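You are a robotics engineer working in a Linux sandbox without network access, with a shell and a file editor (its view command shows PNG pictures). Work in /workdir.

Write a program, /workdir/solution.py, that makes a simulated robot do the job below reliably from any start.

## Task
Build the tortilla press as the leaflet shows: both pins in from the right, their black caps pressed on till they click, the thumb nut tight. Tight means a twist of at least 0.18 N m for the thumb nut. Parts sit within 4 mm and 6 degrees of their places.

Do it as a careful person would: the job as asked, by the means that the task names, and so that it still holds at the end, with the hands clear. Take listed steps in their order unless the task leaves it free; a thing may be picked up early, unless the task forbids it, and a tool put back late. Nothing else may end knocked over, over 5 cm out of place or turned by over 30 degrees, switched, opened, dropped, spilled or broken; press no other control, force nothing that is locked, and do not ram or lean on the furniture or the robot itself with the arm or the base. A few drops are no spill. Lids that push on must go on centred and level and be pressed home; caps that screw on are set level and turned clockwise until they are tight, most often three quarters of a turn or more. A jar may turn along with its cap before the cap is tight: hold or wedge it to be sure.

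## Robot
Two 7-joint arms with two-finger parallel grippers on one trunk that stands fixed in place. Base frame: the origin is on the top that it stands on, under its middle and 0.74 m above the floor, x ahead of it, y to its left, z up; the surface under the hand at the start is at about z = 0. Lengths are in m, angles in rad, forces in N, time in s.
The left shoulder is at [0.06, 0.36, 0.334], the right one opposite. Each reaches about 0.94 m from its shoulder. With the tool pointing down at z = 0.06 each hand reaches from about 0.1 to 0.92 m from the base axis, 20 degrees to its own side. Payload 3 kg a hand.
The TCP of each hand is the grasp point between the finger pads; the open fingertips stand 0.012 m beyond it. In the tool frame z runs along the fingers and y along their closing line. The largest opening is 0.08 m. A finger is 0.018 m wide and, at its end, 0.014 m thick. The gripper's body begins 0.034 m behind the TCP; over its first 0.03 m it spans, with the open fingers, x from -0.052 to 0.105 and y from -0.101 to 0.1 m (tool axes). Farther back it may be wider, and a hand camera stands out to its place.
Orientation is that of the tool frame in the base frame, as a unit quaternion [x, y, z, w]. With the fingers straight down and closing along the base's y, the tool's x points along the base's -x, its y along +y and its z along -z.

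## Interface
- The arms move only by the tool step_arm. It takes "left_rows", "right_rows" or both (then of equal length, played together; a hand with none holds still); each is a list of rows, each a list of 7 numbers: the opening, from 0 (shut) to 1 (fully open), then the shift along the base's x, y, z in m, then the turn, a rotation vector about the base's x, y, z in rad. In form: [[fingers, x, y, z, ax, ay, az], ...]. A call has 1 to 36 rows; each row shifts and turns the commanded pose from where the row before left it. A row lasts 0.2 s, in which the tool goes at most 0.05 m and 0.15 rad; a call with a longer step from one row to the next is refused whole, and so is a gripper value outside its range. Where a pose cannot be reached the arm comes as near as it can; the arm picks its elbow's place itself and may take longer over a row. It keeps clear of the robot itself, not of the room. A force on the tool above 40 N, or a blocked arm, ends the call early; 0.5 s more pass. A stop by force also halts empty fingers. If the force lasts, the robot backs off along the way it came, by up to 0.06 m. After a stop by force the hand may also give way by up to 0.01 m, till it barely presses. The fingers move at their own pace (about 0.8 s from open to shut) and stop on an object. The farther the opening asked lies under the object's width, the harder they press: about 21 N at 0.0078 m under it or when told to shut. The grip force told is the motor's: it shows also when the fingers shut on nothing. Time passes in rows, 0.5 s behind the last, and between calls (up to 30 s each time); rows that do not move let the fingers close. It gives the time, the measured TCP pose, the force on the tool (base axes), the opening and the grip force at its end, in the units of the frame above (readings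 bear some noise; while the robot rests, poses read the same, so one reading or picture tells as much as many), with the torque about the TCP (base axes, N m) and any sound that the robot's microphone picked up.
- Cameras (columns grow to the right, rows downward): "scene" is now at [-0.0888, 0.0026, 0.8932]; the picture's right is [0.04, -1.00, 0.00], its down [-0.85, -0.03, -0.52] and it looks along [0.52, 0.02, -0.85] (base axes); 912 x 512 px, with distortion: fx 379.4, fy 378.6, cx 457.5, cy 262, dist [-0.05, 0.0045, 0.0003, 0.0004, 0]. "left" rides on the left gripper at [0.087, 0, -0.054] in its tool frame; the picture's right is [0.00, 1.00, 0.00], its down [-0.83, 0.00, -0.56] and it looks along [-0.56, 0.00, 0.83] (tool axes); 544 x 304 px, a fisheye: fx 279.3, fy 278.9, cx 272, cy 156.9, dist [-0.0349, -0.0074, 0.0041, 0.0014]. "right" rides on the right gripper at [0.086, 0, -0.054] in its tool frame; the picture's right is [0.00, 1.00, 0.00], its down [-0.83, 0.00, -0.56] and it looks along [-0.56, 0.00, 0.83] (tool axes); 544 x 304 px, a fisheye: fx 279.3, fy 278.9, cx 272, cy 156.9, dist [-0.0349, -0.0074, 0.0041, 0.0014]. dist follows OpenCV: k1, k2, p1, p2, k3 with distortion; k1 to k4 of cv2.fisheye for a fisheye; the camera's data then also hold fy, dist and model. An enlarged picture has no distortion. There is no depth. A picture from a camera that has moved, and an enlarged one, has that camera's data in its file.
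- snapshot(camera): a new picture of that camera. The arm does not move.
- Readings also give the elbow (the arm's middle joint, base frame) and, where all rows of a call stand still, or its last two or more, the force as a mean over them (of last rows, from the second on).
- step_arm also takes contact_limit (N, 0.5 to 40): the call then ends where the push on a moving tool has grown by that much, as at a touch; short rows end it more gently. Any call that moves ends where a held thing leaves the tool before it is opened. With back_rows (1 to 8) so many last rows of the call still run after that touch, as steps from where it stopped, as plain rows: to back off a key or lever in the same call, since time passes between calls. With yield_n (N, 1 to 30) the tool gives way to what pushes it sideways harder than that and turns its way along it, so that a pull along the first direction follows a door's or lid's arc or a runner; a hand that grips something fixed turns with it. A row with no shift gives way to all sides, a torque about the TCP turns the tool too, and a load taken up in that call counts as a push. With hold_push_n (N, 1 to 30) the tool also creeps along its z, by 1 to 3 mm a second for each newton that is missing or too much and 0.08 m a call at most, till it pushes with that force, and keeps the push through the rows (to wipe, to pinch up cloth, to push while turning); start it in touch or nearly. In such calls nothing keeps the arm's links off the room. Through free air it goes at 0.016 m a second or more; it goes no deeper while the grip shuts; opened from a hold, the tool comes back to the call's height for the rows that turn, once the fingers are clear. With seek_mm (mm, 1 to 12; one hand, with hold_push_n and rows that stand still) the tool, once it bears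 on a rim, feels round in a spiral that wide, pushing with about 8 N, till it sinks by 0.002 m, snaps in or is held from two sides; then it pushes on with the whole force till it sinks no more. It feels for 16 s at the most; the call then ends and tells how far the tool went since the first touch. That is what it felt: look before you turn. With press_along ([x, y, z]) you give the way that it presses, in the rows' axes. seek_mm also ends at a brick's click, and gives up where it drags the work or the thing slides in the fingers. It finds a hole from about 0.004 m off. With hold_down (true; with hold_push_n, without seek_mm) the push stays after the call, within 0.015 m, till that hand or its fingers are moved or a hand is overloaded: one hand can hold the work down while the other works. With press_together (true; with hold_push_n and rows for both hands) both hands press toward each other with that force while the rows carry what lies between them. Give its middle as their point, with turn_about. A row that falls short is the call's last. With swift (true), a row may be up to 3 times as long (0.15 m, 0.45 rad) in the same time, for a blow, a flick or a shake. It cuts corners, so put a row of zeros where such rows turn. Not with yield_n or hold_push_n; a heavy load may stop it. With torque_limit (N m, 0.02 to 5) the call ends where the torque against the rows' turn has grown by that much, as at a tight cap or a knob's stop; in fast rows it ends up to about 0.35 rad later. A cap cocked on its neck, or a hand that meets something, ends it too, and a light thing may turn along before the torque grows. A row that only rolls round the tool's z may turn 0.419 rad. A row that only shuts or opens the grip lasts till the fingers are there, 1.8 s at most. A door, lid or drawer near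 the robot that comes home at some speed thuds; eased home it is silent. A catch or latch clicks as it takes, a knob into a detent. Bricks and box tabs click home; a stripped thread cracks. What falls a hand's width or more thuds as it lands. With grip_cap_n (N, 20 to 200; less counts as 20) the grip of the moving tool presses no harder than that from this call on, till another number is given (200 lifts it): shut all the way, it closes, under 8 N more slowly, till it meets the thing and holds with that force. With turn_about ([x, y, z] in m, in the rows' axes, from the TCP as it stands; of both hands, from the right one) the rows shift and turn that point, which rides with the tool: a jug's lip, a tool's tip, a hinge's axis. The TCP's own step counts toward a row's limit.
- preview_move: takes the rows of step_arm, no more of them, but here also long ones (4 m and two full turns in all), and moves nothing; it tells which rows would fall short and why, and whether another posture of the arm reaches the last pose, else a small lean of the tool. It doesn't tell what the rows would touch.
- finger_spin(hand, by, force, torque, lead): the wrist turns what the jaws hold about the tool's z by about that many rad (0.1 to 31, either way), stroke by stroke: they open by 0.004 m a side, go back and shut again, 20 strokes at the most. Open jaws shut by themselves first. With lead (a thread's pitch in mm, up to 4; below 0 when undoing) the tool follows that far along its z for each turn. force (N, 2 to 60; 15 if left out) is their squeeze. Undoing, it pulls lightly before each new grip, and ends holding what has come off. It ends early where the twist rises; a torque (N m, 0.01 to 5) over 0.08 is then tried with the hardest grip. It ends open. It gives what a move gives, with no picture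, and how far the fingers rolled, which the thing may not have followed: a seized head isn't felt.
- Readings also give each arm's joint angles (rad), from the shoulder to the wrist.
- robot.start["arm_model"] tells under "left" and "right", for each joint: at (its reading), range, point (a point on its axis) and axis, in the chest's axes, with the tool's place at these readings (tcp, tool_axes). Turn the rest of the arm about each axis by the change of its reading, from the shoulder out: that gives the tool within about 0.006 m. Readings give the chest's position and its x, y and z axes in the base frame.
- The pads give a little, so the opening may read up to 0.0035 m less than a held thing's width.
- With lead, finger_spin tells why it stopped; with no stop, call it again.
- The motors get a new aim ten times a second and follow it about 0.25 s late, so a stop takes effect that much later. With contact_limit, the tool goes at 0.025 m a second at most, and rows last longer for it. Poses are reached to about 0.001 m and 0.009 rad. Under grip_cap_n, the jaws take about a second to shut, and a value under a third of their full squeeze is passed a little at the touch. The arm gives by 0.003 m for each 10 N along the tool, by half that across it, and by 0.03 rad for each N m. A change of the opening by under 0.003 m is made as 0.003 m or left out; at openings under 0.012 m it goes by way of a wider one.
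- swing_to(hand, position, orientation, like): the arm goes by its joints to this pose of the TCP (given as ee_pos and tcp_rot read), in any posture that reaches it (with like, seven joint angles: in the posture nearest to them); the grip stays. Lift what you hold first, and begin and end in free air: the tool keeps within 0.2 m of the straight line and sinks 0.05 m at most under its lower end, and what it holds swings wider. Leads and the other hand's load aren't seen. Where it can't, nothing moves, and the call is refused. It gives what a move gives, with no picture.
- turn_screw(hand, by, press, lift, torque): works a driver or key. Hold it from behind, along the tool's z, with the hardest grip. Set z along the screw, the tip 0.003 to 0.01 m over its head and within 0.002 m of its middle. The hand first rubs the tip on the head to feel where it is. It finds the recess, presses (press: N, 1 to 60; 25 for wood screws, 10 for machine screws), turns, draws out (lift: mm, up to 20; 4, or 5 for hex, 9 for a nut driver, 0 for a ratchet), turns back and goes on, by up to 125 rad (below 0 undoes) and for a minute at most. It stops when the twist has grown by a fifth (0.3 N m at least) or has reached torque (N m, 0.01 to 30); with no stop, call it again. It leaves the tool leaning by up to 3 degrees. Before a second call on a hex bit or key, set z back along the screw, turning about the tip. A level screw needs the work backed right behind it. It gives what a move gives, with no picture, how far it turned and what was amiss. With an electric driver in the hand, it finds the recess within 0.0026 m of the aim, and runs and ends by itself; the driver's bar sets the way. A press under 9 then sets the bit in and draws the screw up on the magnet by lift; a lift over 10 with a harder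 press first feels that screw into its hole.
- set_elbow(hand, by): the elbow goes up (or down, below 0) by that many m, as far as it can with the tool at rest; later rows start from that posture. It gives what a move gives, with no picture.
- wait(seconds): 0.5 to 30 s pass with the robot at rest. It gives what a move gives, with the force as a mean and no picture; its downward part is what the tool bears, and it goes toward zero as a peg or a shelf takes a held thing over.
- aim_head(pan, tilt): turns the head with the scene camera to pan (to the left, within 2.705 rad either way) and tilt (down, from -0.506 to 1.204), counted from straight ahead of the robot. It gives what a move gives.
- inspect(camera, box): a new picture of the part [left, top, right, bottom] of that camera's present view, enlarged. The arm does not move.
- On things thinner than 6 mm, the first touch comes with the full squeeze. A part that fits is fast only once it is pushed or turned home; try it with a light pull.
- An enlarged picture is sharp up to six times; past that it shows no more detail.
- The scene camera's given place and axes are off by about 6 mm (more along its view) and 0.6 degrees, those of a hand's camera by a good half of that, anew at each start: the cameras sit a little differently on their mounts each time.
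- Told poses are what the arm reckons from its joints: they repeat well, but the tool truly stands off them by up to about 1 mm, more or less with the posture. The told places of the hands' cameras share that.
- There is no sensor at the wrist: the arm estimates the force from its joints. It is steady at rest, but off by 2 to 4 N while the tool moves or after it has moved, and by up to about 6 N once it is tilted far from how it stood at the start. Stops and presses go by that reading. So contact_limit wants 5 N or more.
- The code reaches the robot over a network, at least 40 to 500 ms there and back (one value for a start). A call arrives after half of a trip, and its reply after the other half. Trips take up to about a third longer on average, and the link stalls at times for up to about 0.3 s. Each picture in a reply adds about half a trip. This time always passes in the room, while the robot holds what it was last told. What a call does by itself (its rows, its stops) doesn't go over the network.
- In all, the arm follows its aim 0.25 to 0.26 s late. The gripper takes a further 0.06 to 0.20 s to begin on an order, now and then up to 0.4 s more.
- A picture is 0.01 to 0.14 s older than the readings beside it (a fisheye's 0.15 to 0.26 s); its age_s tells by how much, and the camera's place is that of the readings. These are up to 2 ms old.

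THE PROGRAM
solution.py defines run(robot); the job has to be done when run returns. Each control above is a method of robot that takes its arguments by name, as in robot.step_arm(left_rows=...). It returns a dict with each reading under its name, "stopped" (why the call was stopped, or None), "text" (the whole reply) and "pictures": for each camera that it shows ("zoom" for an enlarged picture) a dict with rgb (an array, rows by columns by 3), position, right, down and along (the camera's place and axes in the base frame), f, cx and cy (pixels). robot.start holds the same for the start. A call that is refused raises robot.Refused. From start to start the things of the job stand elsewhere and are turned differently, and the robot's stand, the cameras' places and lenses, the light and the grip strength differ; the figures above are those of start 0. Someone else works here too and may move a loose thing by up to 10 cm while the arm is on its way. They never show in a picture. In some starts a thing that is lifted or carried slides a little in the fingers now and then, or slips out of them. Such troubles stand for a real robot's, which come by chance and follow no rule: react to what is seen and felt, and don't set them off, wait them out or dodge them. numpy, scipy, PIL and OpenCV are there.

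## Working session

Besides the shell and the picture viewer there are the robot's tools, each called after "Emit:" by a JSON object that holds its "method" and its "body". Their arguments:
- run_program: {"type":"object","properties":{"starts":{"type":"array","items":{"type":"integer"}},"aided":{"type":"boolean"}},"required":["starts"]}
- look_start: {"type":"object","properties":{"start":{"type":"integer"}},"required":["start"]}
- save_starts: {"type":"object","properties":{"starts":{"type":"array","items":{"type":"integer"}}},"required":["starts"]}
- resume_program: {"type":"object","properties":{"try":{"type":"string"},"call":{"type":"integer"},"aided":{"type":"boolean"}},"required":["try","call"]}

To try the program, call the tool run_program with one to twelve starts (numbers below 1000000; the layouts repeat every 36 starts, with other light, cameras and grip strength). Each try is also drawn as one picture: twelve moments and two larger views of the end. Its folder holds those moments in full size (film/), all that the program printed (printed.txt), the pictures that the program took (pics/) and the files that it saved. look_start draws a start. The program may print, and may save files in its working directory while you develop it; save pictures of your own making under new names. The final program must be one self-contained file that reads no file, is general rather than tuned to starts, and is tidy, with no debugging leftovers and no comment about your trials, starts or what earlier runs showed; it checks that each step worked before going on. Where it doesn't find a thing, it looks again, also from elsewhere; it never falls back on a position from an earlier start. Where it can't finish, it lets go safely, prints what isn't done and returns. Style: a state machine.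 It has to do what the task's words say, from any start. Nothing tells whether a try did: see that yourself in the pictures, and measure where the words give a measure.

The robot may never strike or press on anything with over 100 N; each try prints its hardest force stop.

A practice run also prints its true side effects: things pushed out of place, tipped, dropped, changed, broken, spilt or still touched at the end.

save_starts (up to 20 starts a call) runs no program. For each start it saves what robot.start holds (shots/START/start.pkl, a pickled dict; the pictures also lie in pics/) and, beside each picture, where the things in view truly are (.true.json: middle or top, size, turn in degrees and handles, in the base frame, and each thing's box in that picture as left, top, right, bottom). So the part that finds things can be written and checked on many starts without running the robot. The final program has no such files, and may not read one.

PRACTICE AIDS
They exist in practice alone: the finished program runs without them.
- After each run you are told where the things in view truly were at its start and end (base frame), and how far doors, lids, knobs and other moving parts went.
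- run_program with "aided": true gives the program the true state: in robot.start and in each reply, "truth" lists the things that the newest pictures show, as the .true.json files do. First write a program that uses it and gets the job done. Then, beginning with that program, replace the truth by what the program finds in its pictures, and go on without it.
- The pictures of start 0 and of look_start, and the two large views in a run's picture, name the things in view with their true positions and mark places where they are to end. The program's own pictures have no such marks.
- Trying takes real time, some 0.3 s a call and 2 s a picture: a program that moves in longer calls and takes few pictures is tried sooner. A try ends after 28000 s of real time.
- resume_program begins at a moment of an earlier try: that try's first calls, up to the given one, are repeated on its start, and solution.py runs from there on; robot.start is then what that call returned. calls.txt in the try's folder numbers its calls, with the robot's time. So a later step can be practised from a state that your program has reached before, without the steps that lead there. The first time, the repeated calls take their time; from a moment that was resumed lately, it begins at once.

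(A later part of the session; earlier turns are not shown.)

View /workdir/runs/048_start94/film.png

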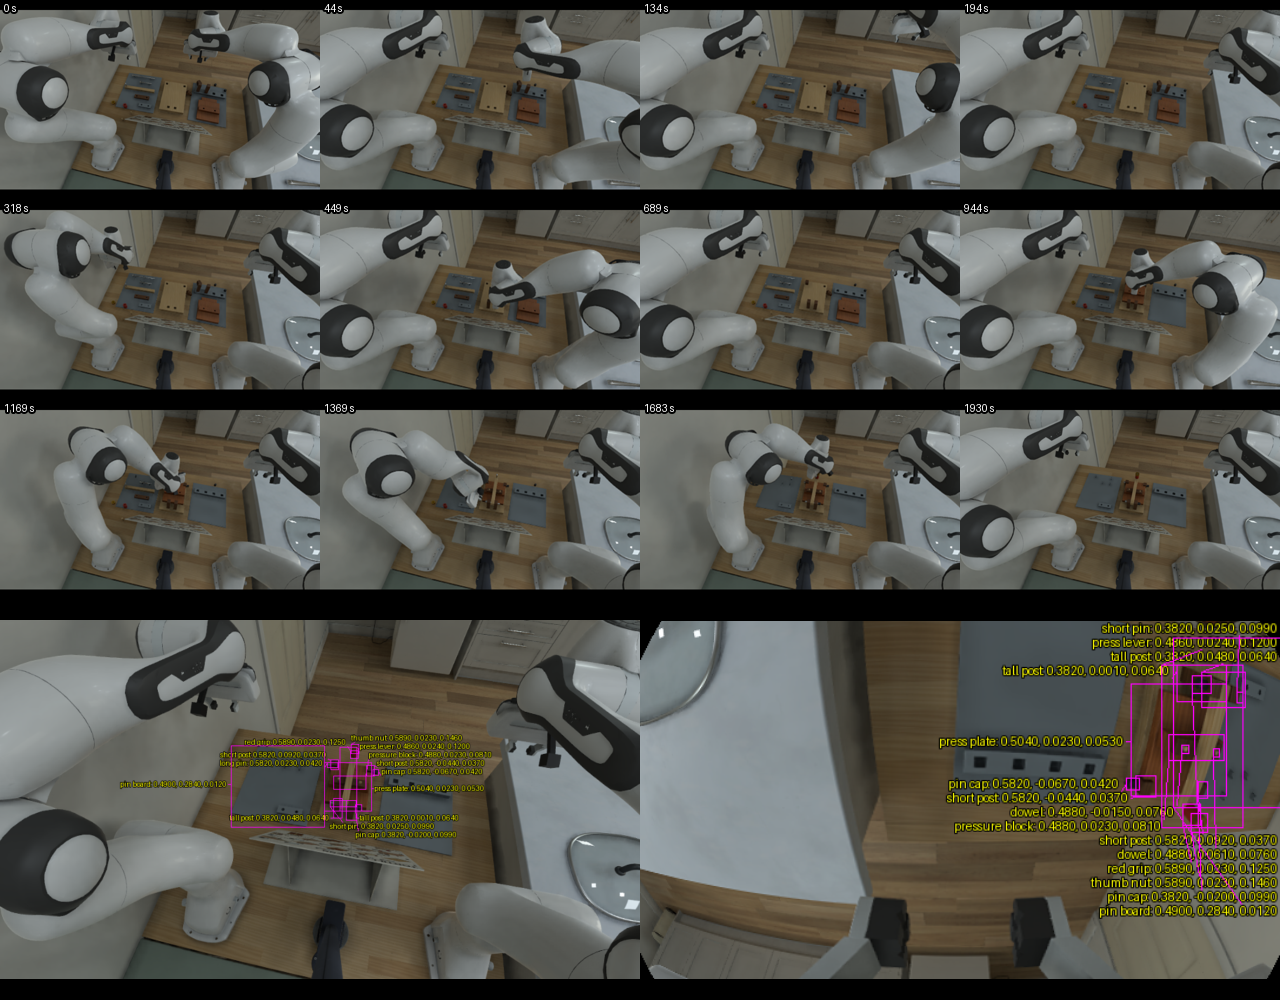

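```bash
cd /workdir && sed -n 205,546p src/40_find.py
```

```text
    def __init__(self, kind, up):
        self.kind, self.axes = kind, np.array([kind.axis, np.cross(up, kind.axis), up])
        along, across, above = self.axes @ kind.shape.skin[:, 0].T
        self.stations, spacing = np.linspace(along.min() + 2 * MM, along.max() - 2 * MM, 16, retstep=True)
        slabs = np.abs(along - self.stations[:, None]) < max(spacing / 2, 6 * MM)
        self.depths, self.breadths = (-above * slabs).max(1), (across * slabs).max(1)

    def lying(self, ground):
        """The height and slope in which it comes to rest on the ground under its stations (columns)."""
        needed, (behind, ahead) = ground + self.depths, np.split(self.stations, 2)
        slopes = (needed[:, None, 8:] - needed[:, :8, None]) / (ahead - behind[:, None])
        heights = (needed[:, :8, None] - slopes * behind[:, None]).reshape(len(ground), -1)
        return heights.max(1), slopes.reshape(len(ground), -1)[np.arange(len(ground)), heights.argmax(1)]

    def marks(self, chart, middles, rotations):
        """For each pose: how strong the edges are on its two sides and how like its colour is,
        summed over the stations that the chart shows; and the number of those."""
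        axes = rotations[..., 0]
        sides = unit(cross(axes, middles - chart.eye))
        _, across, above = np.einsum('ni,nij->jn', sides, rotations)[..., None]
        widths = np.linalg.norm([across * self.breadths, above * self.depths], 1 + self.kind.turned, 0)[..., None]
        spine = middles[:, None] + self.stations[:, None] * axes[:, None]
        x, y = (chart.cells(spine[:, -1]) - chart.cells(spine[:, 0])).T
        layers = np.round((np.arctan2(y, x) / np.pi + 0.5) * DIRECTIONS).astype(int)[:, None] % DIRECTIONS
        cells = [chart.indices(spine + side * widths * sides[:, None]) + layers * chart.shown.size for side in (-1, 1)]
        middle = chart.indices(spine)
        shown = chart.shown.take(middle)
        marks = [chart.maps.take(cells[0]), chart.maps.take(cells[1]), chart.maps[-1].take(middle), 255]
        return np.array([(mark * shown).sum(1) for mark in marks]) / 255

    def scores(self, charts, middles, rotations):
        left, right, colour, count = sum(self.marks(chart, middles, rotations) for chart in charts)
        return (0.8 * np.sqrt(left * right) + 0.2 * colour) / (count + 6)

    def sharpen(self, charts, pose):
        """The best pose close to a rough one, with its score."""
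        middle, rotation, random = pose[:3, 3], pose[:3, :3] @ self.axes.T, np.random.default_rng(0)
        spans = np.abs(self.axes) @ self.kind.spans
        for spread in np.array([6, 6, 4, 3, 2, 1]) * MM:
            steps = np.r_[np.zeros((1, 6)), random.normal(0, spread, (1200, 6))]
            middles = middle + steps[:, :3] @ rotation.T
            rotations = rotation @ Rotation.from_rotvec(steps[:, 3:] / spans).as_matrix()
            scores = self.scores(charts, middles, rotations)
            middle, rotation = middles[scores.argmax()], rotations[scores.argmax()]
        return scores.max(), frame(middle, rotation @ self.axes)

    def scan(self, charts, things, low, high):
        """The best poses, with their scores, in which it could lie on or across the things."""
        corner, pitch = low - self.kind.radius, self.PITCH
        relief = np.zeros(np.ceil((high - corner + self.kind.radius) / pitch).astype(int)[::-1] + 1, np.float32)
        hulls = [apply(thing.pose, hull) for thing in things for hull in thing.shape.hulls]
        for hull in sorted((hull for hull in hulls if hull[:, 2].max() < 0.14), key=lambda hull: hull[:, 2].max()):
            outline = cv2.convexHull(np.round((hull[:, :2] - corner) / pitch).astype(np.int32))
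            cv2.fillConvexPoly(relief, outline, hull[:, 2].max())
        relief = cv2.dilate(relief, np.ones((int(1.4 * self.breadths.min() / pitch) | 1,) * 2, np.uint8))
        reach = np.linalg.norm(high - low) / 2
        grid = np.mgrid[-reach:reach:3 * pitch, -reach:reach:pitch, 0:1].reshape(3, -1).T
        for yaw in np.arange(0, 2 * np.pi, 1.4 * pitch / self.kind.radius):
            along, across, _ = turn(Z * yaw).T
            middles = grid @ turn(Z * yaw).T + np.r_[(low + high) / 2, 0]
            middles = middles[((low <= middles[:, :2]) & (middles[:, :2] <= high)).all(1)]
            cells = np.round((middles[:, None, :2] + self.stations[:, None] * along[:2] - corner) / pitch).astype(int)
            middles[:, 2], slopes = self.lying(relief[cells[..., 1], cells[..., 0]])
            axes = unit(along + slopes[:, None] * Z)
            rotations = np.stack([axes, np.broadcast_to(across, axes.shape), cross(axes, across)], -1)
            scores = self.scores(charts, middles, rotations) * (np.abs(slopes) < 1)
            for best in np.argsort(-scores)[:3]:
                yield scores[best], frame(middles[best], rotations[best] @ self.axes)


def likeliest_first(guesses):
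    return sorted(guesses, key=lambda guess: -guess[0])


def distinct(guesses, kind):
    """The poses of the likeliest guesses, without those that are much like an earlier one."""
    poses = []
    for _, pose in likeliest_first(guesses)[:8 * GUESSES]:
        if all(np.abs(step_between(pose, other) / np.repeat([kind.step, 0.3], 3)).max() > 1 for other in poses):
            poses.append(pose)
    return poses


def in_line_with(thing, views, screen):
    """Other likely poses of a rod on the same line: slid along it, and either way round or else rolled."""
    kind = thing.kind

    def merit(pose):
        other = Thing(kind, pose)
        return promise(other, views, screen) + head_bonus(other, views, screen) - clash(other, screen)

    def best(poses):
        return sorted(poses, key=merit)[-3:]

    slid = [thing.pose @ frame(kind.axis * shift) for shift in np.arange(-30, 31, 3) * MM]
    if kind.turned:
        return best(slid) + best(pose @ kind.lookalikes[0] for pose in slid)
    pose = max(slid, key=merit)
    return best(pose @ spin(kind.axis, roll * DEG) for roll in range(-90, 90, 15))


class Search:
    """Looks for things in a set of views, within a part of the table: for those that rest flat, or else `leaning`.
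    `tips` are poses that are tried in any case."""

    def __init__(self, world, views, low=TABLE[0], high=TABLE[1], doubt=LOCKED, leaning=False, tips=()):
        self.world, self.views, self.low, self.high = world, views, np.array(low), np.array(high)
        self.doubt, self.leaning, self.tips = doubt, leaning, tips

    @cached_property
    def charts(self):
        standpoints = {}
        for view in self.views:
            standpoints.setdefault(id(view.stance), []).append(view)
        return [Chart(group, self.low - 0.17, self.high + 0.17) for group in standpoints.values()]

    def places(self, kind, up):
        """Where the middle of such a thing could be, resting on the table or on what is known."""
        xs, ys = (np.arange(a, b, kind.step) for a, b in zip(self.low, self.high))
        grid = np.stack([*np.meshgrid(xs, ys), np.zeros((len(ys), len(xs)))], -1)
        heights = np.zeros(grid.shape[:2], int)
        for thing in self.world.things:
            if kind.holds:
                for pose, half in zip(thing.solids.poses, thing.solids.halves):
                    inside = (np.abs((grid - pose[:3, 3]) @ pose[:3, :2]) < half[:2]).all(-1)
                    if pose[2, 2] > 0.99 and pose[2, 3] - half[2] < 0.08:
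                        heights[inside] = np.maximum(heights[inside], round((pose[2, 3] + half[2]) / (2 * MM)))
        width = 2 * int(0.7 * kind.radius / kind.step) + 1
        places = []
        if self.doubt > MM:
            return np.concatenate([grid.reshape(-1, 3) + Z * self.doubt * k for k in (-1.5, 0, 1.5)])
        for level in np.unique(heights[heights < 46]):
            near = cv2.dilate((heights == level).astype(np.uint8), np.ones((width, width), np.uint8)) > 0
            lift = kind.resting(up, Z * 2 * MM * level, 0)[:3, 3]
            places.append(grid[(near | self.leaning) & (heights * 2 * MM <= lift[2] + MM)] + lift)
        return np.concatenate(places)

    def guesses(self, kind):
        """Rough poses for such a thing, the likeliest first."""
        across = self.leaning and kind in RODS
        known = self.world.things if across or kind is DOWEL else []
        for chart in self.charts:
            chart.prepare(kind, Rod.PITCH if across else kind.step, known)
        if across:
            rods = [Rod(kind, up) for up in kind.rests]
            rough = [guess for rod in rods for guess in rod.scan(self.charts, self.world.things, self.low, self.high)]
            found = [rods[0].sharpen(self.charts, pose) for pose in distinct(rough, kind)[:GUESSES]]
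        else:
            rough = [(score - 0.004 * rank, pose) for up in (kind.leans if self.leaning else kind.rests)
                     for rank, (score, pose) in enumerate(likeliest_first(self.scan(kind, up)))]
            for chart in self.charts:
                chart.prepare(kind, kind.step / 3, known)
            found = [self.sharpen(kind, pose) for _, pose in likeliest_first(rough)[:GUESSES]]
        return distinct(found, kind)

    def seen_from(self, kind, places):
        """For each chart (rows), whether it shows each place."""
        seen = np.array([chart.shown.take(chart.indices(places)) for chart in self.charts])
        if kind.holds:
            screen = self.world.screen()
            seen &= [~Solids.join([screen, chart.screen]).hide(places, chart.eye) for chart in self.charts]
        return seen

    def scores(self, kind, places, rotations, seen, thorough=False):
        scores = np.zeros((len(rotations), len(places)), np.float32)
        for chart, shown in zip(self.charts, seen):
            if shown.any():
                scores[:, shown] += chart.scores(kind, places[shown], rotations, thorough)
        return scores / (seen.sum(0) + 0.3)

    def scan(self, kind, up):
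        """The best poses, with their scores, among all places and all turns about the upright."""
        flat = kind.corners - np.outer(kind.corners @ up, up)
        count = int(np.ceil(2 * np.pi * np.linalg.norm(flat, axis=1).max() / (1.5 * kind.step)))
        yaws = np.arange(1 if kind.turned and up[2] else count) * 2 * np.pi / count
        if any(abs(up @ twin[:3, :3] @ up - 1) < 1e-6 for twin in kind.twins[1:]):
            yaws = yaws[yaws < np.pi]
        rotations = [kind.resting(up, 0 * Z, yaw)[:3, :3] for yaw in yaws]
        places = self.places(kind, up)
        hints = np.array([chart.hints(kind, places, self.world.masks(kind)) if kind.holds else np.ones(len(places))
                          for chart in self.charts])
        places, hints = places[hints.max(0) > 0.5], hints[:, hints.max(0) > 0.5]
        tile = np.clip(0.8 * kind.step / np.ptp(kind.corners @ up), 0.05, 0.3) if kind.holds else 0.3
        tiles = np.round(places / (tile, tile, 0.02)) @ (1, 100, 10000)
        for label in np.unique(tiles):
            group = places[tiles == label]
            seen = self.seen_from(kind, group)
            keep = (hints[:, tiles == label] * seen).sum(0) > 0.5 * np.maximum(seen.sum(0), 1)
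            scores = self.scores(kind, group[keep], rotations, seen[:, keep])
            for _ in range(3):
                if scores.max(initial=0) > 0.2:
                    turned, i = np.unravel_index(scores.argmax(), scores.shape)
                    yield scores[turned, i], frame(group[keep][i], rotations[turned])
                    scores[:, np.linalg.norm(group[keep, :2] - group[keep][i, :2], axis=1) < 3 * kind.step] = 0

    def sharpen(self, kind, pose):
        """The best pose close to a rough one, with its score."""
        offsets = np.arange(-4, 5) * kind.step / 3
        lowest = apply(pose, kind.corners)[:, 2].min()
        lifts = [k * 6 * MM for k in (0, -1, -2, 1) if k == 0 or kind.holds and lowest + k * 6 * MM > -MM]
        places = pose[:3, 3] + np.stack(np.meshgrid(offsets, offsets, lifts), -1).reshape(-1, 3)
        yaws = [0] if kind.turned and abs(pose[2, 2]) > 0.9 else offsets[[4, 1, 2, 3, 5, 6, 7]] * 1.3 / kind.radius
        rotations = [turn(Z * yaw) @ pose[:3, :3] for yaw in yaws]
        seen = self.seen_from(kind, pose[None, :3, 3]).repeat(len(places), 1)
        scores = self.scores(kind, places, rotations, seen, True)
        turned, i = np.unravel_index(scores.argmax(), scores.shape)
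        return scores[turned, i], frame(places[i], rotations[turned])

    def settle(self, kind, pose, reach=None, limber=1):
        """Fit such a thing from that pose on; gives it with its score."""
        screen = self.world.solids()
        thing = Thing(kind, pose)
        views = choose_views(self.views, thing, screen)
        matches, reach = [Match(view, thing) for view in views], reach or 0.5 * kind.step + 2 * MM
        thing.believe((0.02, 0.02, self.doubt), (self.doubt, self.doubt, 10 * DEG))
        fit(matches, [thing], screen, reach * np.array([1, 0.7]))
        if kind.holds:
            thing.believe(3 * MM, limber * 12 * DEG * np.minimum(1, 25 * MM / kind.spans), thing.pose[:3, :3])
        fit(matches, [thing], screen, reach * np.array([0.6, 0.4, 0.28, 0.2]))
        return self.rated(thing)

    def rated(self, thing):
        world, kind = self.world, thing.kind
        screen = world.screen() if kind.holds else world.solids()
        rivals = [other for other in world.things if other.solids.distances(thing.position[None]).min() < 0.06]
        views = choose_views(self.views, thing, screen)
        slack = max(MM, 0.009 * kind.radius)
        edges, colour, worth = support(thing, views, screen, slack, rivals if kind is DOWEL else None)
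        thing.score = edges * min(1, 0.5 + colour) * min(1, 0.6 + 0.25 * worth) + head_bonus(thing, views, screen)
        if kind.holds:
            seated = any(np.linalg.norm(seat[:3, 3] - thing.position) < 4 * MM for seat in world.seats(kind))
            thing.score += 0.22 * seated - world.distrust(thing)
            thing.score *= clash(thing, world.solids()) <= (0.55 if seated else 0)
        return thing

    def polished(self, thing):
        """The best fit among the thing, its look-alikes and some leaning poses."""
        kind, screen, others = thing.kind, self.world.solids(), []

        def best_of(first, poses):
            return max([first, *(self.settle(kind, pose, limber=2) for pose in poses)], key=lambda other: other.score)

        if kind in RODS and thing.score < 0.8:
            thing = best_of(thing, in_line_with(thing, choose_views(self.views, thing, screen), screen))
        elif kind.holds and thing.score < SURE:
            others = [nudged(thing.pose, np.r_[0, 0, MM, 22 * DEG * axis]) for axis in (X, Y, -X, -Y)]
        best = best_of(thing, [thing.pose @ alike for alike in kind.lookalikes] + others)
        again = self.settle(kind, best.pose, 2 * MM, limber=2)
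        return again if again.score > best.score - 0.03 else best

    def candidates(self, kind):
        """Fitted poses for such a thing: in the seats that are made for it, and wherever else it seems to be."""
        seats = [*self.world.seats(kind), *self.tips]
        found = [self.settle(kind, seat, 2 * MM) for seat in seats]
        if sum(thing.score > SURE for thing in found) < self.wanted.count(kind):
            for pose in self.guesses(kind):
                found.append(self.settle(kind, pose))
                sure = [thing.position for thing in found if thing.score > SURE]
                apart = sum(all(np.linalg.norm(p - q) > 10 * MM for q in sure[:i]) for i, p in enumerate(sure))
                if len(found) >= len(seats) + (3 if apart >= self.wanted.count(kind) else 14 if kind.holds else 4):
                    break
        return found

    def find(self, kinds, least=SURE):
        """Look for these things and add to the world those that score that much; gives the kinds that weren't
        found. The candidates that are left over stay in `leads`."""
        self.wanted, self.leads = list(kinds), []
        for kind in dict.fromkeys(kinds):
            self.leads = self.accept(self.leads + self.candidates(kind), SURE)
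        return self.admit(least)

    def admit(self, least):
        """Take in the leads that score that much; gives the kinds that are still missing."""
        self.leads = self.accept(self.leads, least)
        return self.wanted

    def accept(self, pool, least):
        """Take the best candidates into the world, as far as they score that much; gives the others."""
        while pool := sorted((c for c in pool if c.kind in self.wanted and c.score > 0.2), key=lambda c: c.score):
            best = pool[-1]
            if best.score < least - 0.2:
                break
            if not best.fitted:
                pool[-1] = self.polished(best)
                pool[-1].fitted = True
            elif best.score < least:
                break
            else:
                self.world.things.append(best)
                self.wanted.remove(best.kind)
                reach = best.kind.radius + 0.03
                pool = [self.rated(c) if np.linalg.norm(c.position - best.position) < reach + c.kind.radius else c
                        for c in pool[:-1]]
        return pool


def choose_views(views, thing, screen):
    """From each standpoint the view that shows the most of the thing; for a large one, all that show it."""
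    core = apply(thing.pose, thing.shape.core)
    best = {}
    for view in views:
        share = view.contains(view.project(core), 6).mean()
        key = id(view.stance) if thing.kind.radius < 0.07 else id(view)
        if share > 0.2 and (share, view.f) > best.get(key, (0, 0))[:2]:
            best[key] = share, view.f, view
    return [view for _, _, view in best.values() if in_sight(view, core, screen).mean() > 0.2]


def sight_base(views, low, high):
    """Where the press base seems to be to a camera whose seat isn't known yet; None if it isn't seen."""
    search = Search(World(), views, low, high, doubt=8 * MM)
    fits = [search.settle(BASE, shifted(pose, share * (views[0].eye - pose[:3, 3])))
            for pose in search.guesses(BASE)[:4] for share in (-0.01, 0, 0.01)]
    best = max(fits, key=lambda thing: thing.score, default=None)
    return search.polished(best) if best and best.score > PLAIN else None


def calibrate(views, fixtures, reaches, sightings=()):
    """Adjust the cameras' seats and the places of flat fixtures until all views agree.

    `sightings` tell for some views where they showed the first fixture; the fit starts from there."""
    for thing in fixtures:
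        thing.pose = thing.kind.resting(Z, thing.position * (1, 1, 0), np.arctan2(*thing.pose[1::-1, 0]))
        thing.believe((0.02, 0.02, 0.1 * MM), (0.02 * DEG, 0.02 * DEG, 2 * DEG))
    for view, seen in sightings:
        change = fixtures[0].pose @ inverse(seen)
        view.stance.pose = frame(view.stance.position + apply(change, view.eye) - view.eye,
                                 change[:3, :3] @ view.stance.pose[:3, :3])
    matches = [Match(view, thing) for thing in fixtures for view in choose_views(views, thing, Solids())]
    free = {id(e): e for view, thing in matches for e in (thing, view.mount, view.stance)}
    fit(matches, list(free.values()), Solids(), np.array(reaches) * MM)


def take_white(views, base):
    """Note the tone in which each camera shows the top of the press base."""
    points = apply(base.pose, np.mgrid[-80:81:20, -60:61:20, 33:34].reshape(3, -1).T * MM)
    for white in {id(view.white): view.white for view in views}.values():
        samples = [tones_at(view, points[seen]) for view in views if view.white is white
                   for seen in [in_sight(view, points, Solids())] if seen.any()]
        if samples:
            white[:] = np.median(np.concatenate(samples), 0)
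```

```bash
cd /workdir && sed -n 85,180p src/80_survey.py; python3 ov.py 048_94 2 600 446_find2 449_see 451_see 2>&1 | tail -3; ls runs/048_start94/ov | grep -E "^04(4|5)" | tr '\n' ' '
```

```text
    calibrate(views, [thing for thing in world.things if thing.kind is not LEAFLET], [3, 2, 1.5, 1])
    return views


def blind_spot(world, views, low, high, visited):
    """The middle of the part of the table that the views show least well, away from the spots already visited."""
    xs, ys = (np.arange(a, b, 0.02) for a, b in zip(low, high))
    points = np.stack(np.meshgrid(xs, ys, [0.015]), -1).reshape(-1, 3)
    screen, sharpness = world.screen(), {}
    for _ in range(3):
        points[screen.distances(points).min(0) < 5 * MM, 2] += 0.025
    for view in views:
        shown = in_sight(view, points, screen) * np.minimum(view.f / np.linalg.norm(points - view.eye, axis=1) * MM, 3)
        sharpness[id(view.stance)] = np.maximum(sharpness.get(id(view.stance), 0), shown)
    lack = 0.6 ** sum(sharpness.values()) * (points[:, 2] < 0.08)
    for stand in world.all(LEAFLET):
        lack *= stand.solids.distances(points * (1, 1, 0.3)).min(0) > 0.016
    lack *= np.hypot(points[:, 0] - 0.06, np.abs(points[:, 1]) - 0.36) > 0.12
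    for spot in visited:
        lack[np.linalg.norm(points - spot, axis=1) < 0.09] *= 0.2
    nearness = np.exp(-((points[:, None] - points[None]) ** 2).sum(2) / 0.08 ** 2)
    return points[(nearness @ lack * (lack > 0)).argmax()]


def look_closely(cell, spot, half):
    """Two views of a patch of the table by a hand's camera, from different sides; failing that, the scene camera's."""
    arm, views = cell.arms_for(spot)[0], []
    arm.other.park()
    for _ in range(2):
        if any(arm.stand_to_see(spot, range_, earlier=views) for range_ in (0.16 + half, 0.15, 0.34)):
            views.append(arm.look(patch(spot, (half, half), spot[2] + np.array([-0.02, 0.02])), standpoint()))
    return views or scene_views(cell, spot[:2] - half, spot[:2] + half)


def find_near(world, kind, views, spot, reach, tips=()):
    """Look for such a thing near a spot, lying flat or else leaning; tells whether it was found."""
    searches = [Search(world, views, *region(spot, reach + 0.4 * kind.radius * leaning), leaning=leaning, tips=tips)
                for leaning in (False, True)]
    return (any(not search.find([kind]) for search in searches)
            or not searches[kind in RODS].admit((LIKELY + PLAIN) / 2))


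def hunt(cell, kinds, views, low=TABLE[0], high=TABLE[1], looks=20):
    """Search the views for these things. While some are missing, look closely at what might be one of them, or
    else at what the views show least well; gives the kinds that stay missing."""
    world, search, visited = cell.world, Search(cell.world, views, low, high), cell.searched
    missing = search.find(kinds)
    if 0 < len(missing) < len(kinds):
        missing = search.find(missing)
    leads = search.leads
    for look in range(looks):
        if not missing:
            break
        lead = max((lead for lead in leads if lead.kind in missing), key=lambda lead: lead.score, default=None)
        if lead and lead.score > (FAINT if look % 2 else PLAIN):
            close = look_closely(cell, lead.position, lead.kind.radius + 0.03)
            if find_near(world, lead.kind, close, lead.position, 0.03, [lead.pose]):
                missing.remove(lead.kind)
            leads = [other for other in leads if distance(other.pose, lead.pose) > 0.02]
        else:
            visited.append(blind_spot(world, views, low, high, visited))
            close = look_closely(cell, visited[-1], 0.11)
            search = Search(world, close, *region(visited[-1], 0.11))
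            missing = search.find(missing)
            leads = leads + search.leads
        views = views + close
    cell.searched = visited if missing else []
    return missing


def seek(cell, thing):
    """Look afresh for a thing: where it was last known, round there, and all over the table."""
    world, kind, spot = cell.world, thing.kind, thing.position
    world.things.remove(thing)
    views = look_closely(cell, spot, kind.radius + 0.05)
    if resight(world, thing, views) and thing.score - world.distrust(thing) > LIKELY:
        world.things.append(thing)
    elif not find_near(world, kind, views, spot, 0.05):
        views += scene_views(cell)
        if (hunt(cell, [kind], views, *region(spot, 0.15), looks=5)
                and not find_near(world, kind, views, spot, 0.13 + 0.7 * kind.radius)):
            hunt(cell, [kind], views)


def seek_press(cell):
    """Make sure that the press stands where it's believed to, and else find it again."""
    world, base = cell.world, cell.world.base
    cell.park()
    if register(world, [], witness(cell)) < PLAIN:
        bare = World()
        low, high = region(base.position, 0.12)
        if Search(bare, scene_views(cell, low - 0.1, high + 0.1), low, high).find([BASE], FAINT):
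            raise Trouble('the press is not to be seen')
        turns = [bare.base.pose, bare.base.pose @ HALF_TURNS[2]]
        base.move_to(max(turns, key=lambda pose: pose[:3, 0] @ base.pose[:3, 0]))
  File "/workdir/ov.py", line 12, in <module>
    h=max(int(size*i.size[1]/i.size[0]) for i in ims)
ValueError: max() iterable argument is empty
0440_find0.jpg 0440_find1.jpg 0446_find0.jpg 0446_find1.jpg 0450_see.jpg 0452_see.jpg 0456_load.jpg 
```

```bash
cd /workdir && python3 ov.py 048_94 3 520 446_find0 446_find1 450_see; ls runs/048_start94/fits | grep find | head -60 | tr '\n' ' '; grep -n "leans" -B2 -A12 src/20_parts.py | sed -n 1,60p; sed -n 1,204p src/40_find.py
```

```text
(1560, 520) [(544, 544), (544, 544), (544, 544)]
0013_find.pkl 0053_find.pkl 0059_find.pkl 0065_find.pkl 0071_find.pkl 0079_find.pkl 0087_find.pkl 0095_find.pkl 0105_find.pkl 0113_find.pkl 0119_find.pkl 0127_find.pkl 0133_find.pkl 0141_find.pkl 0149_find.pkl 0157_find.pkl 0163_find.pkl 0169_find.pkl 0179_find.pkl 0186_find.pkl 0194_find.pkl 0200_find.pkl 0282_find.pkl 0288_find.pkl 0296_find.pkl 0302_find.pkl 0310_find.pkl 0318_find.pkl 0324_find.pkl 0330_find.pkl 0338_find.pkl 0344_find.pkl 0353_find.pkl 0359_find.pkl 0367_find.pkl 0373_find.pkl 0381_find.pkl 0387_find.pkl 0395_find.pkl 0403_find.pkl 0409_find.pkl 0417_find.pkl 0423_find.pkl 0434_find.pkl 0440_find.pkl 0446_find.pkl 31-
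32-    @cached_property
33:    def leans(self):
34:        """Own directions that may point up while the thing leans on something."""
35-        rests = np.array([twin[:3, :3] @ up for twin in [np.eye(4), *self.lookalikes] for up in self.rests])
36-        ups = np.array([turn(Z * roll * DEG) @ turn(Y * pitch * DEG) @ Z
37-                        for pitch in range(0, 181, 2) for roll in range(0, 1 if self.turned else 360, 3)])
38-        slopes = np.arccos(np.clip(ups @ rests.T, -1, 1)).min(1)
39-        chosen = list(self.rests)
40-        for up in ups[np.argsort(slopes, kind='stable')[:(slopes < STEEPEST).sum()]]:
41-            alike = np.concatenate([np.array(chosen) @ twin[:3, :3] for twin in self.twins])
42-            if np.abs((alike - up) @ self.corners.T).max(1).min() > 2 * self.step:
43-                chosen.append(up)
44-        return chosen[len(self.rests):]
45-
46-    @cached_property


# ---------------------------------------------------------------- finding things

TONE_SPREAD = np.array([0.085, 0.085, 0.45], np.float32)
DIRECTIONS, GUESSES = 8, 25
SURE, LIKELY, PLAIN, FAINT = 0.68, 0.6, 0.5, 0.4
LOCKED = 1e-5
TABLE = (0.12, -0.5), (0.82, 0.54)


def tones(colours):
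    """Redness, blueness and brightness of colours, on log scales."""
    logs = np.log(colours)
    return np.stack([logs[..., 0] - logs[..., 1], logs[..., 2] - logs[..., 1], logs.mean(-1)], -1)


def likeness(measured, tone):
    if tone is None:
        return np.ones(measured.shape[:-1])
    tone = np.float32(tone)
    misfit = (measured - tone) / np.maximum(TONE_SPREAD, 0.35 * np.abs(tone))
    return np.exp(-0.5 * np.einsum('...i,...i', misfit, misfit))


def tones_at(view, points):
    return tones(view.colours(view.project(points)[:, None], 2)[:, 0])


def in_sight(view, points, screen):
    """Which of the points the view shows."""
    seen = view.contains(view.project(points))
    seen[seen] = ~Solids.join([screen, view.screen]).hide(points[seen], view.eye)
    return seen


def accounted_for(view, pixels, normals, things):
    """Which of these bits of edge in the view lie on an edge of one of the things."""
    taken = np.zeros(len(pixels), bool)
    for thing in things:
        traced = trace(view, thing, Solids())
        apart = (pixels[:, None] - view.project(apply(thing.pose, traced.points))) / view.scale(thing.position)
        taken |= ((np.abs((apart * traced.normals).sum(2)) < 1.2 * MM) & (np.linalg.norm(apart, axis=2) < 6 * MM)
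                  & (np.abs(normals @ traced.normals.T) > 0.9)).any(1)
    return taken


def sheen(view, points, normals):
    """Steel shades off toward its outline: how much brighter and warmer it is just inside these points of it."""
    offsets = np.outer([view.f / np.linalg.norm(points - view.eye, axis=1)], (-2.5 * MM, 1.5 * MM))
    inside, outside = tones(view.colours(view.project(points) + offsets.T[..., None] * normals, 1)) - view.white
    return 0.9 * np.clip((inside - outside) @ (6, -6, 3), 0, 1) * likeness(inside, (*STEEL[:2], 0.2))


def edges_found(thing, view, screen, tolerance=0.6 * MM, rivals=None, above=-1.0):
    """How many of the thing's edge points, `above` an own height, the view bears out, and how many it should show.
    If rivals are given, the edges have to be its own, and to be there on all its sides."""
    traced = trace(view, thing, Solids.join([screen, view.screen]))
    if len(traced.points) < 8:
        return 0, 0
    points = apply(thing.pose, traced.points)
    pixels, span = view.project(points), max(tolerance * view.scale(points.mean(0)), 1.2)
    offsets, strengths = find_edges(view, pixels, traced.normals, 2 * span)
    marks = strengths * np.exp(-0.5 * (offsets / span) ** 2)
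    weights = np.where(traced.outer, 1, 0.5) * (traced.points[:, 2] > above)
    if thing.kind in PINS and tolerance >= MM:
        marks = np.maximum(marks, traced.outer * sheen(view, points, traced.normals))
    if rivals is None:
        return marks @ weights, weights.sum()
    marks[accounted_for(view, pixels + offsets[:, None] * traced.normals, traced.normals, rivals)] *= 0.35
    facings = traced.normals @ (1, 1j)
    sides = (np.round((np.angle(facings) - np.angle(facings ** 2 @ traced.outer) / 2) * 2 / np.pi) % 4).astype(int)
    found, expected = np.bincount(sides, marks * weights), np.bincount(sides, weights)
    return np.average(np.cbrt(found / (expected + 1e-6)), weights=expected ** 0.5) ** 3 * weights.sum(), weights.sum()


def promise(thing, views, screen):
    """A quick and rough rating of a thing's pose."""
    found, expected = sum((np.array(edges_found(thing, view, screen, 2 * MM)) for view in views), np.zeros(2))
    return found / (expected + 5)


def clash(thing, solids):
    """The share of the thing's body that would be inside the solids or the table."""
    core = apply(thing.pose, thing.shape.core)
    return ((solids.distances(core).min(0, initial=0) < -MM) | (core[:, 2] < -MM)).mean()


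def head_bonus(thing, views, screen):
    """What speaks for (or against) a pin's head or the lever's stud being where the thing's pose has it."""
    counts = [edges_found(thing, view, screen, MM, above=HEADS[thing.kind]) for view in views if thing.kind in HEADS]
    return sum(0.5 * (found - 0.4 * expected) / (expected + 10) / len(counts) for found, expected in counts)


def support(thing, views, screen, tolerance=0.6 * MM, rivals=None):
    """How well the views bear out a thing's pose: the share of its edges that are there, the share of its
    body that has its colour, and from how many standpoints it is wholly seen."""
    edges, colours, shares = [], [], Counter()
    core = apply(thing.pose, thing.shape.core)
    for view in views:
        seen = in_sight(view, core, screen)
        found, expected = edges_found(thing, view, screen, tolerance, rivals)
        if seen.any() and expected:
            edges.append(seen.mean() * found / expected)
            colours.append(seen.mean() * likeness(tones_at(view, core[seen]) - view.white, thing.kind.tone).mean())
            shares[id(view.stance)] += seen.mean()
    total = max(shares.total(), 1e-6)
    return sum(edges) / total, sum(colours) / total, sum(min(share, 1) for share in shares.values())


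class Chart:
    """The views from one standpoint, laid flat on the table like a map."""

    PITCH = 1.25 * MM

    def __init__(self, views, low, high):
        self.eye, self.white, self.screen = views[0].eye, views[0].white, views[0].screen
        self.low, self.size = low, np.ceil((high - low) / self.PITCH).astype(int)
        image = np.full((*self.size[::-1], 3), 60, np.float32)
        shown = np.zeros(self.size[::-1], np.uint8)
        for view in sorted(views, key=lambda v: v.f):
            lens = np.array([[view.f, 0, view.centre[0]], [0, view.f, view.centre[1]], [0, 0, 1]])
            ground = np.array([self.PITCH * X, self.PITCH * Y, np.r_[low, 0] - view.eye]).T
            warp = partial(cv2.warpPerspective, M=lens @ view.pose[:3, :3].T @ ground, dsize=tuple(self.size),
                           flags=cv2.INTER_LINEAR | cv2.WARP_INVERSE_MAP, borderMode=cv2.BORDER_TRANSPARENT)
            warp(cv2.GaussianBlur(view.rgb.astype(np.float32), (5, 5), 1) + BLACK_LEVEL, dst=image)
            warp(np.ones(view.size[::-1], np.uint8), dst=shown)
        self.shown = cv2.erode(shown, np.ones((5, 5)), borderValue=0) > 0
        self.tones = (tones(cv2.blur(image, (3, 3))) - self.white).astype(np.float32)
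        mixed = cv2.transform(np.log(image), TONES.T)
        across, down = (cv2.Sobel(mixed, -1, *order, scale=0.25) for order in ((1, 0), (0, 1)))
        total = np.ones((1, 3), np.float32)
        xx, xy, yy = (cv2.transform(a * b, total) for a, b in ((across, across), (across, down), (down, down)))
        strength = (xx + yy) / (xx + yy + (2 * EDGE_CONTRAST) ** 2) * self.shown * 255
        direction = np.round(np.arctan2(2 * xy, xx - yy) / (2 * np.pi) * DIRECTIONS).astype(np.int8) % DIRECTIONS
        sharp = [(strength * (direction == k)).astype(np.uint8) for k in range(DIRECTIONS)]
        self.edges = [np.maximum(sharp[k], np.maximum(sharp[k - 1], sharp[(k + 1) % DIRECTIONS]) // 4 * 3)
                      for k in range(DIRECTIONS)]

    def cells(self, points):
        """Where points appear on the chart."""
        flat = self.eye[:2] + (points[..., :2] - self.eye[:2]) * self.eye[2] / (self.eye[2] - points[..., 2:])
        return (flat - self.low) / self.PITCH

    def indices(self, points):
        cells = np.clip(np.round(self.cells(points)), 0, self.size - 1).astype(np.int32)
        return cells[..., 0] + cells[..., 1] * self.size[0]

    def outlines(self, things):
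        return [cv2.convexHull(np.round(self.cells(apply(thing.pose, hull))).astype(np.int32))
                for thing in things for hull in thing.shape.hulls]

    def unexplained(self, things):
        """The part of the chart that is shown and isn't taken up by these things."""
        mask = self.shown.astype(np.uint8)
        for outline in self.outlines(things):
            cv2.fillConvexPoly(mask, outline, 0)
        return mask

    def prepare(self, kind, step, known):
        """Lay out what the search for that kind looks up: edges by direction, then its colour.
        The outlines of known things count for less."""
        spread = np.ones((max(int(step / self.PITCH) | 1, 3),) * 2, np.uint8)
        colour = (255 * likeness(self.tones, kind.tone) * self.shown).astype(np.uint8)
        fading = cv2.polylines(np.zeros(colour.shape, np.uint8), self.outlines(known), True, 1, 2)
        self.maps = np.stack([cv2.dilate(e >> fading, spread) for e in self.edges] + [colour])

    def hints(self, kind, places, things):
        """How much each place looks like such a thing, by its colour and by edges near it."""
        width = 2 * int(1.3 * kind.shape.solids.halves[0].min() / self.PITCH) + 5
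        free = self.unexplained(things)
        busy = cv2.dilate(np.max(self.edges, 0) * free, np.ones((width, width), np.uint8))
        indices = self.indices(places)
        return np.minimum(self.maps[-1].take(indices) * 2.0, busy.take(indices)) * free.take(indices) / 255

    def scores(self, kind, places, rotations, thorough):
        """How well such a thing would match in each turn (rows) at each place (columns)."""
        middle, indices = places.mean(0), self.indices(places)[:, None]
        scores = []
        for rotation in rotations:
            pose = frame(middle, rotation)
            if not (thorough and scores):
                eye = apply(inverse(pose), self.eye)
                local, tangents, _ = kind.shape.outline(eye)
                keep = np.arange(0, len(local), max(1, len(local) // (140 if thorough else 36)))
                if thorough:
                    lifted = local[keep] + 0.4 * MM * unit(eye - local[keep])
                    keep = keep[~kind.shape.solids.grown(-0.15 * MM).hide(lifted, eye)]
                local = np.concatenate([local[keep], local[keep] + MM * tangents[keep], kind.shape.core[::2], [0 * Z]])
            cells = self.cells(apply(pose, local))
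            edge, ahead, core = np.split(cells[:-1] - cells[-1], [len(keep), 2 * len(keep)])
            layers = np.round((np.arctan2(*(ahead - edge).T[::-1]) / np.pi + 0.5) * DIRECTIONS) % DIRECTIONS
            layers = np.r_[layers, np.full(len(core), DIRECTIONS)]
            columns, rows = np.round(np.concatenate([edge, core])).T
            offsets = (columns + (rows + layers * self.size[1]) * self.size[0]).astype(np.int32)
            weights = np.repeat(np.float32([0.7 / len(edge), 0.3 / len(core)]) / 255, [len(edge), len(core)])
            scores.append(self.maps.take(indices + offsets, mode='clip') @ weights)
        return np.array(scores)


class Rod:
    """A long thing that lies with one side up, reduced to its depth and breadth at stations along its axis."""

    PITCH = 2.5 * MM
```

View /workdir/v/a.png

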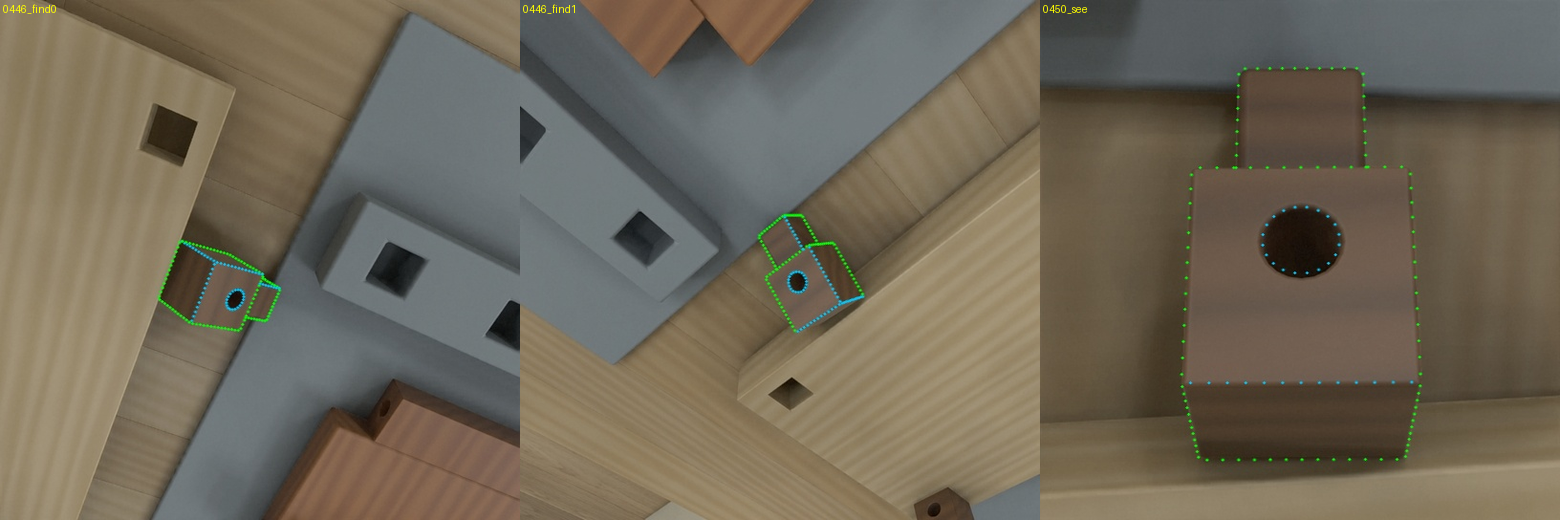

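```bash
cd /workdir/dev && cat t100.py | head -40; grep -n "STEEPEST" ../src/*.py; sed -n 1,32p ../src/20_parts.py; sed -n 44,110p ../src/20_parts.py
```

```text
from t90 import *
world,thing,views=see('047_start91',488); t0=time.time()
print(find_near(world,thing.kind,views,thing.position,0.05), time.time()-t0); t=world.things[-1]; print(t.kind.name,t.score,mm(t.position),t.pose[:3,2])
job,_=load(glob.glob('/workdir/runs/047_start91/ck/0482_search*')[0]); job.part.pose=t.pose
p=plan_move(job.cell,job.part,job.goal()); print(p and (p.arm.name,p.cost,mm(p.site.pose[:3,3])))
../src/20_parts.py:6:STEEPEST = 36 * DEG
../src/20_parts.py:40:        for up in ups[np.argsort(slopes, kind='stable')[:(slopes < STEEPEST).sum()]]:


# ---------------------------------------------------------------- the kit

HALF_TURNS = [spin(axis, np.pi) for axis in (X, Y, Z)]
STEEPEST = 36 * DEG


class Kind:
    """What is known of one sort of thing.

    `tone` is its colour against that of the press base, `rests` the own directions that may
    point up, `twins` the turns that leave it the same (a `turned` thing may also spin round its z),
    `lookalikes` those that nearly do, and `holds` the faces by which the fingers may take it."""

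    def __init__(self, name, shape, tone, rests=(Z,), turned=False, twins=(), lookalikes=(), holds=(),
                 step=None):
        self.name, self.shape, self.tone, self.rests, self.turned = name, shape, tone, rests, turned
        self.twins, self.lookalikes, self.holds = [np.eye(4), *twins], lookalikes, tuple(holds)
        self.seats = {}
        self.corners = np.concatenate(shape.hulls)
        self.radius = np.linalg.norm(self.corners, axis=1).max()
        self.step = step or np.clip(0.055 * self.radius + 2 * MM, 2.5 * MM, 10 * MM)
        self.axis = np.eye(3)[np.ptp(self.corners, axis=0).argmax()]
        self.spans = np.array([np.linalg.norm(np.cross(self.corners, axis), axis=1).max() for axis in (X, Y, Z)])

    def resting(self, up, position, yaw):
        """The pose in which the thing rests on a level surface at that position."""
        rotation = turn(Z * yaw) @ turn_onto(up, Z)
        return frame(position - Z * (self.corners @ up).min(), rotation)

    @cached_property
        return chosen[len(self.rests):]

    @cached_property
    def symmetries(self):
        spins = [spin(Z, angle * DEG) for angle in range(0, 360 if self.turned else 1, 15)]
        return np.array([twin @ each for twin in self.twins for each in spins])

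    def levelled(self, pose):
        """The same pose, but with the y of a turned thing level."""
        across = np.cross(Z, pose[:3, 2])
        if not self.turned or np.linalg.norm(across) < 1e-3:
            return pose
        return frame(pose[:3, 3], np.array([np.cross(unit(across), pose[:3, 2]), unit(across), pose[:3, 2]]).T)

    def matched(self, pose, near):
        """Of the poses in which the thing is the same as in this one, that which is nearest to another."""
        options = [pose @ twin for twin in self.twins]
        if self.turned:
            options = [frame(o[:3, 3], turn_onto(near[:3, 2], o[:3, 2]) @ near[:3, :3]) for o in options]
        return min(options, key=lambda option: np.linalg.norm(step_between(option, near)[3:]))

    def misfit(self, pose, wanted):
        """How far such a thing is from where it is wanted: distance and angle."""
        step = step_between(pose, self.matched(wanted, pose))
        return np.linalg.norm(step[:3]), np.linalg.norm(step[3:])


class Hold:
    """A pair of faces, `width` apart along the axis, with their middle and half size.
    The pads are best set at `aim`, and may be as far as `slide` from it. Given in mm.
    A `spare` hold is for when the others cannot be got at."""

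    def __init__(self, axis, width, middle, half, aim=None, slide=0 * Z, spare=False):
        self.axis, self.width, self.slide, self.spare = axis, width * MM, slide * MM, spare
        self.middle, self.half = np.array(middle) * MM, np.maximum(half, 0.6) * MM
        self.aim = self.middle if aim is None else np.array(aim) * MM

    def covers(self, points):
        return (np.abs(points - self.middle) <= self.half).all(1)


def base_shape():
    shape = Shape(4).box((-125, 125), (-85, 85), (0, 32))
    shape.spacing = 1
    for side in (-1, 1):
        shape.square_hole(np.array([102.3, 68 * side, 32]), 17).square_hole(np.array([-98, 23.5 * side, 32]), 17)
    return shape


def post_board_shape():
    shape = Shape(6).box((-165, 165), (-130, 130), (0, 6)).box((60, 100), (-115, 115), (6, 26))
    return shape.square_hole(np.array([80, -90, 26]), 18.8).square_hole(np.array([80, -30, 26]), 18.8)


def pin_board_shape():
    shape = Shape(6).box((-165, 165), (-140, 140), (0, 6)).box((-135, -105), (-115, -25), (6, 18))
    for x, y in ((130, 70), (130, -60), (75, 0), (75, -60)):
        shape.box((x - 8, x + 8), (y - 3, y + 3), (6, 18), drawn=False)
        for side in (-1, 1):
            shape.box((x + 4.6 * side, x + 8 * side), (y - 3, y + 3), (18, 23), drawn=False)
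    return shape.hole(np.array([-120, -45, 18]), Z, 11).hole(np.array([-120, -95, 18]), Z, 11)


def leaflet_shape():
    shape = Shape(10).box((-191, 0), (-210.5, 210.5), (0, 2))
    shape.include(Shape(10).box((-3, 0), (-210.5, 210.5), (0, 296)), (-2, 0, 5), turn(-30 * DEG * Y))
    for side in (-1, 1):
```

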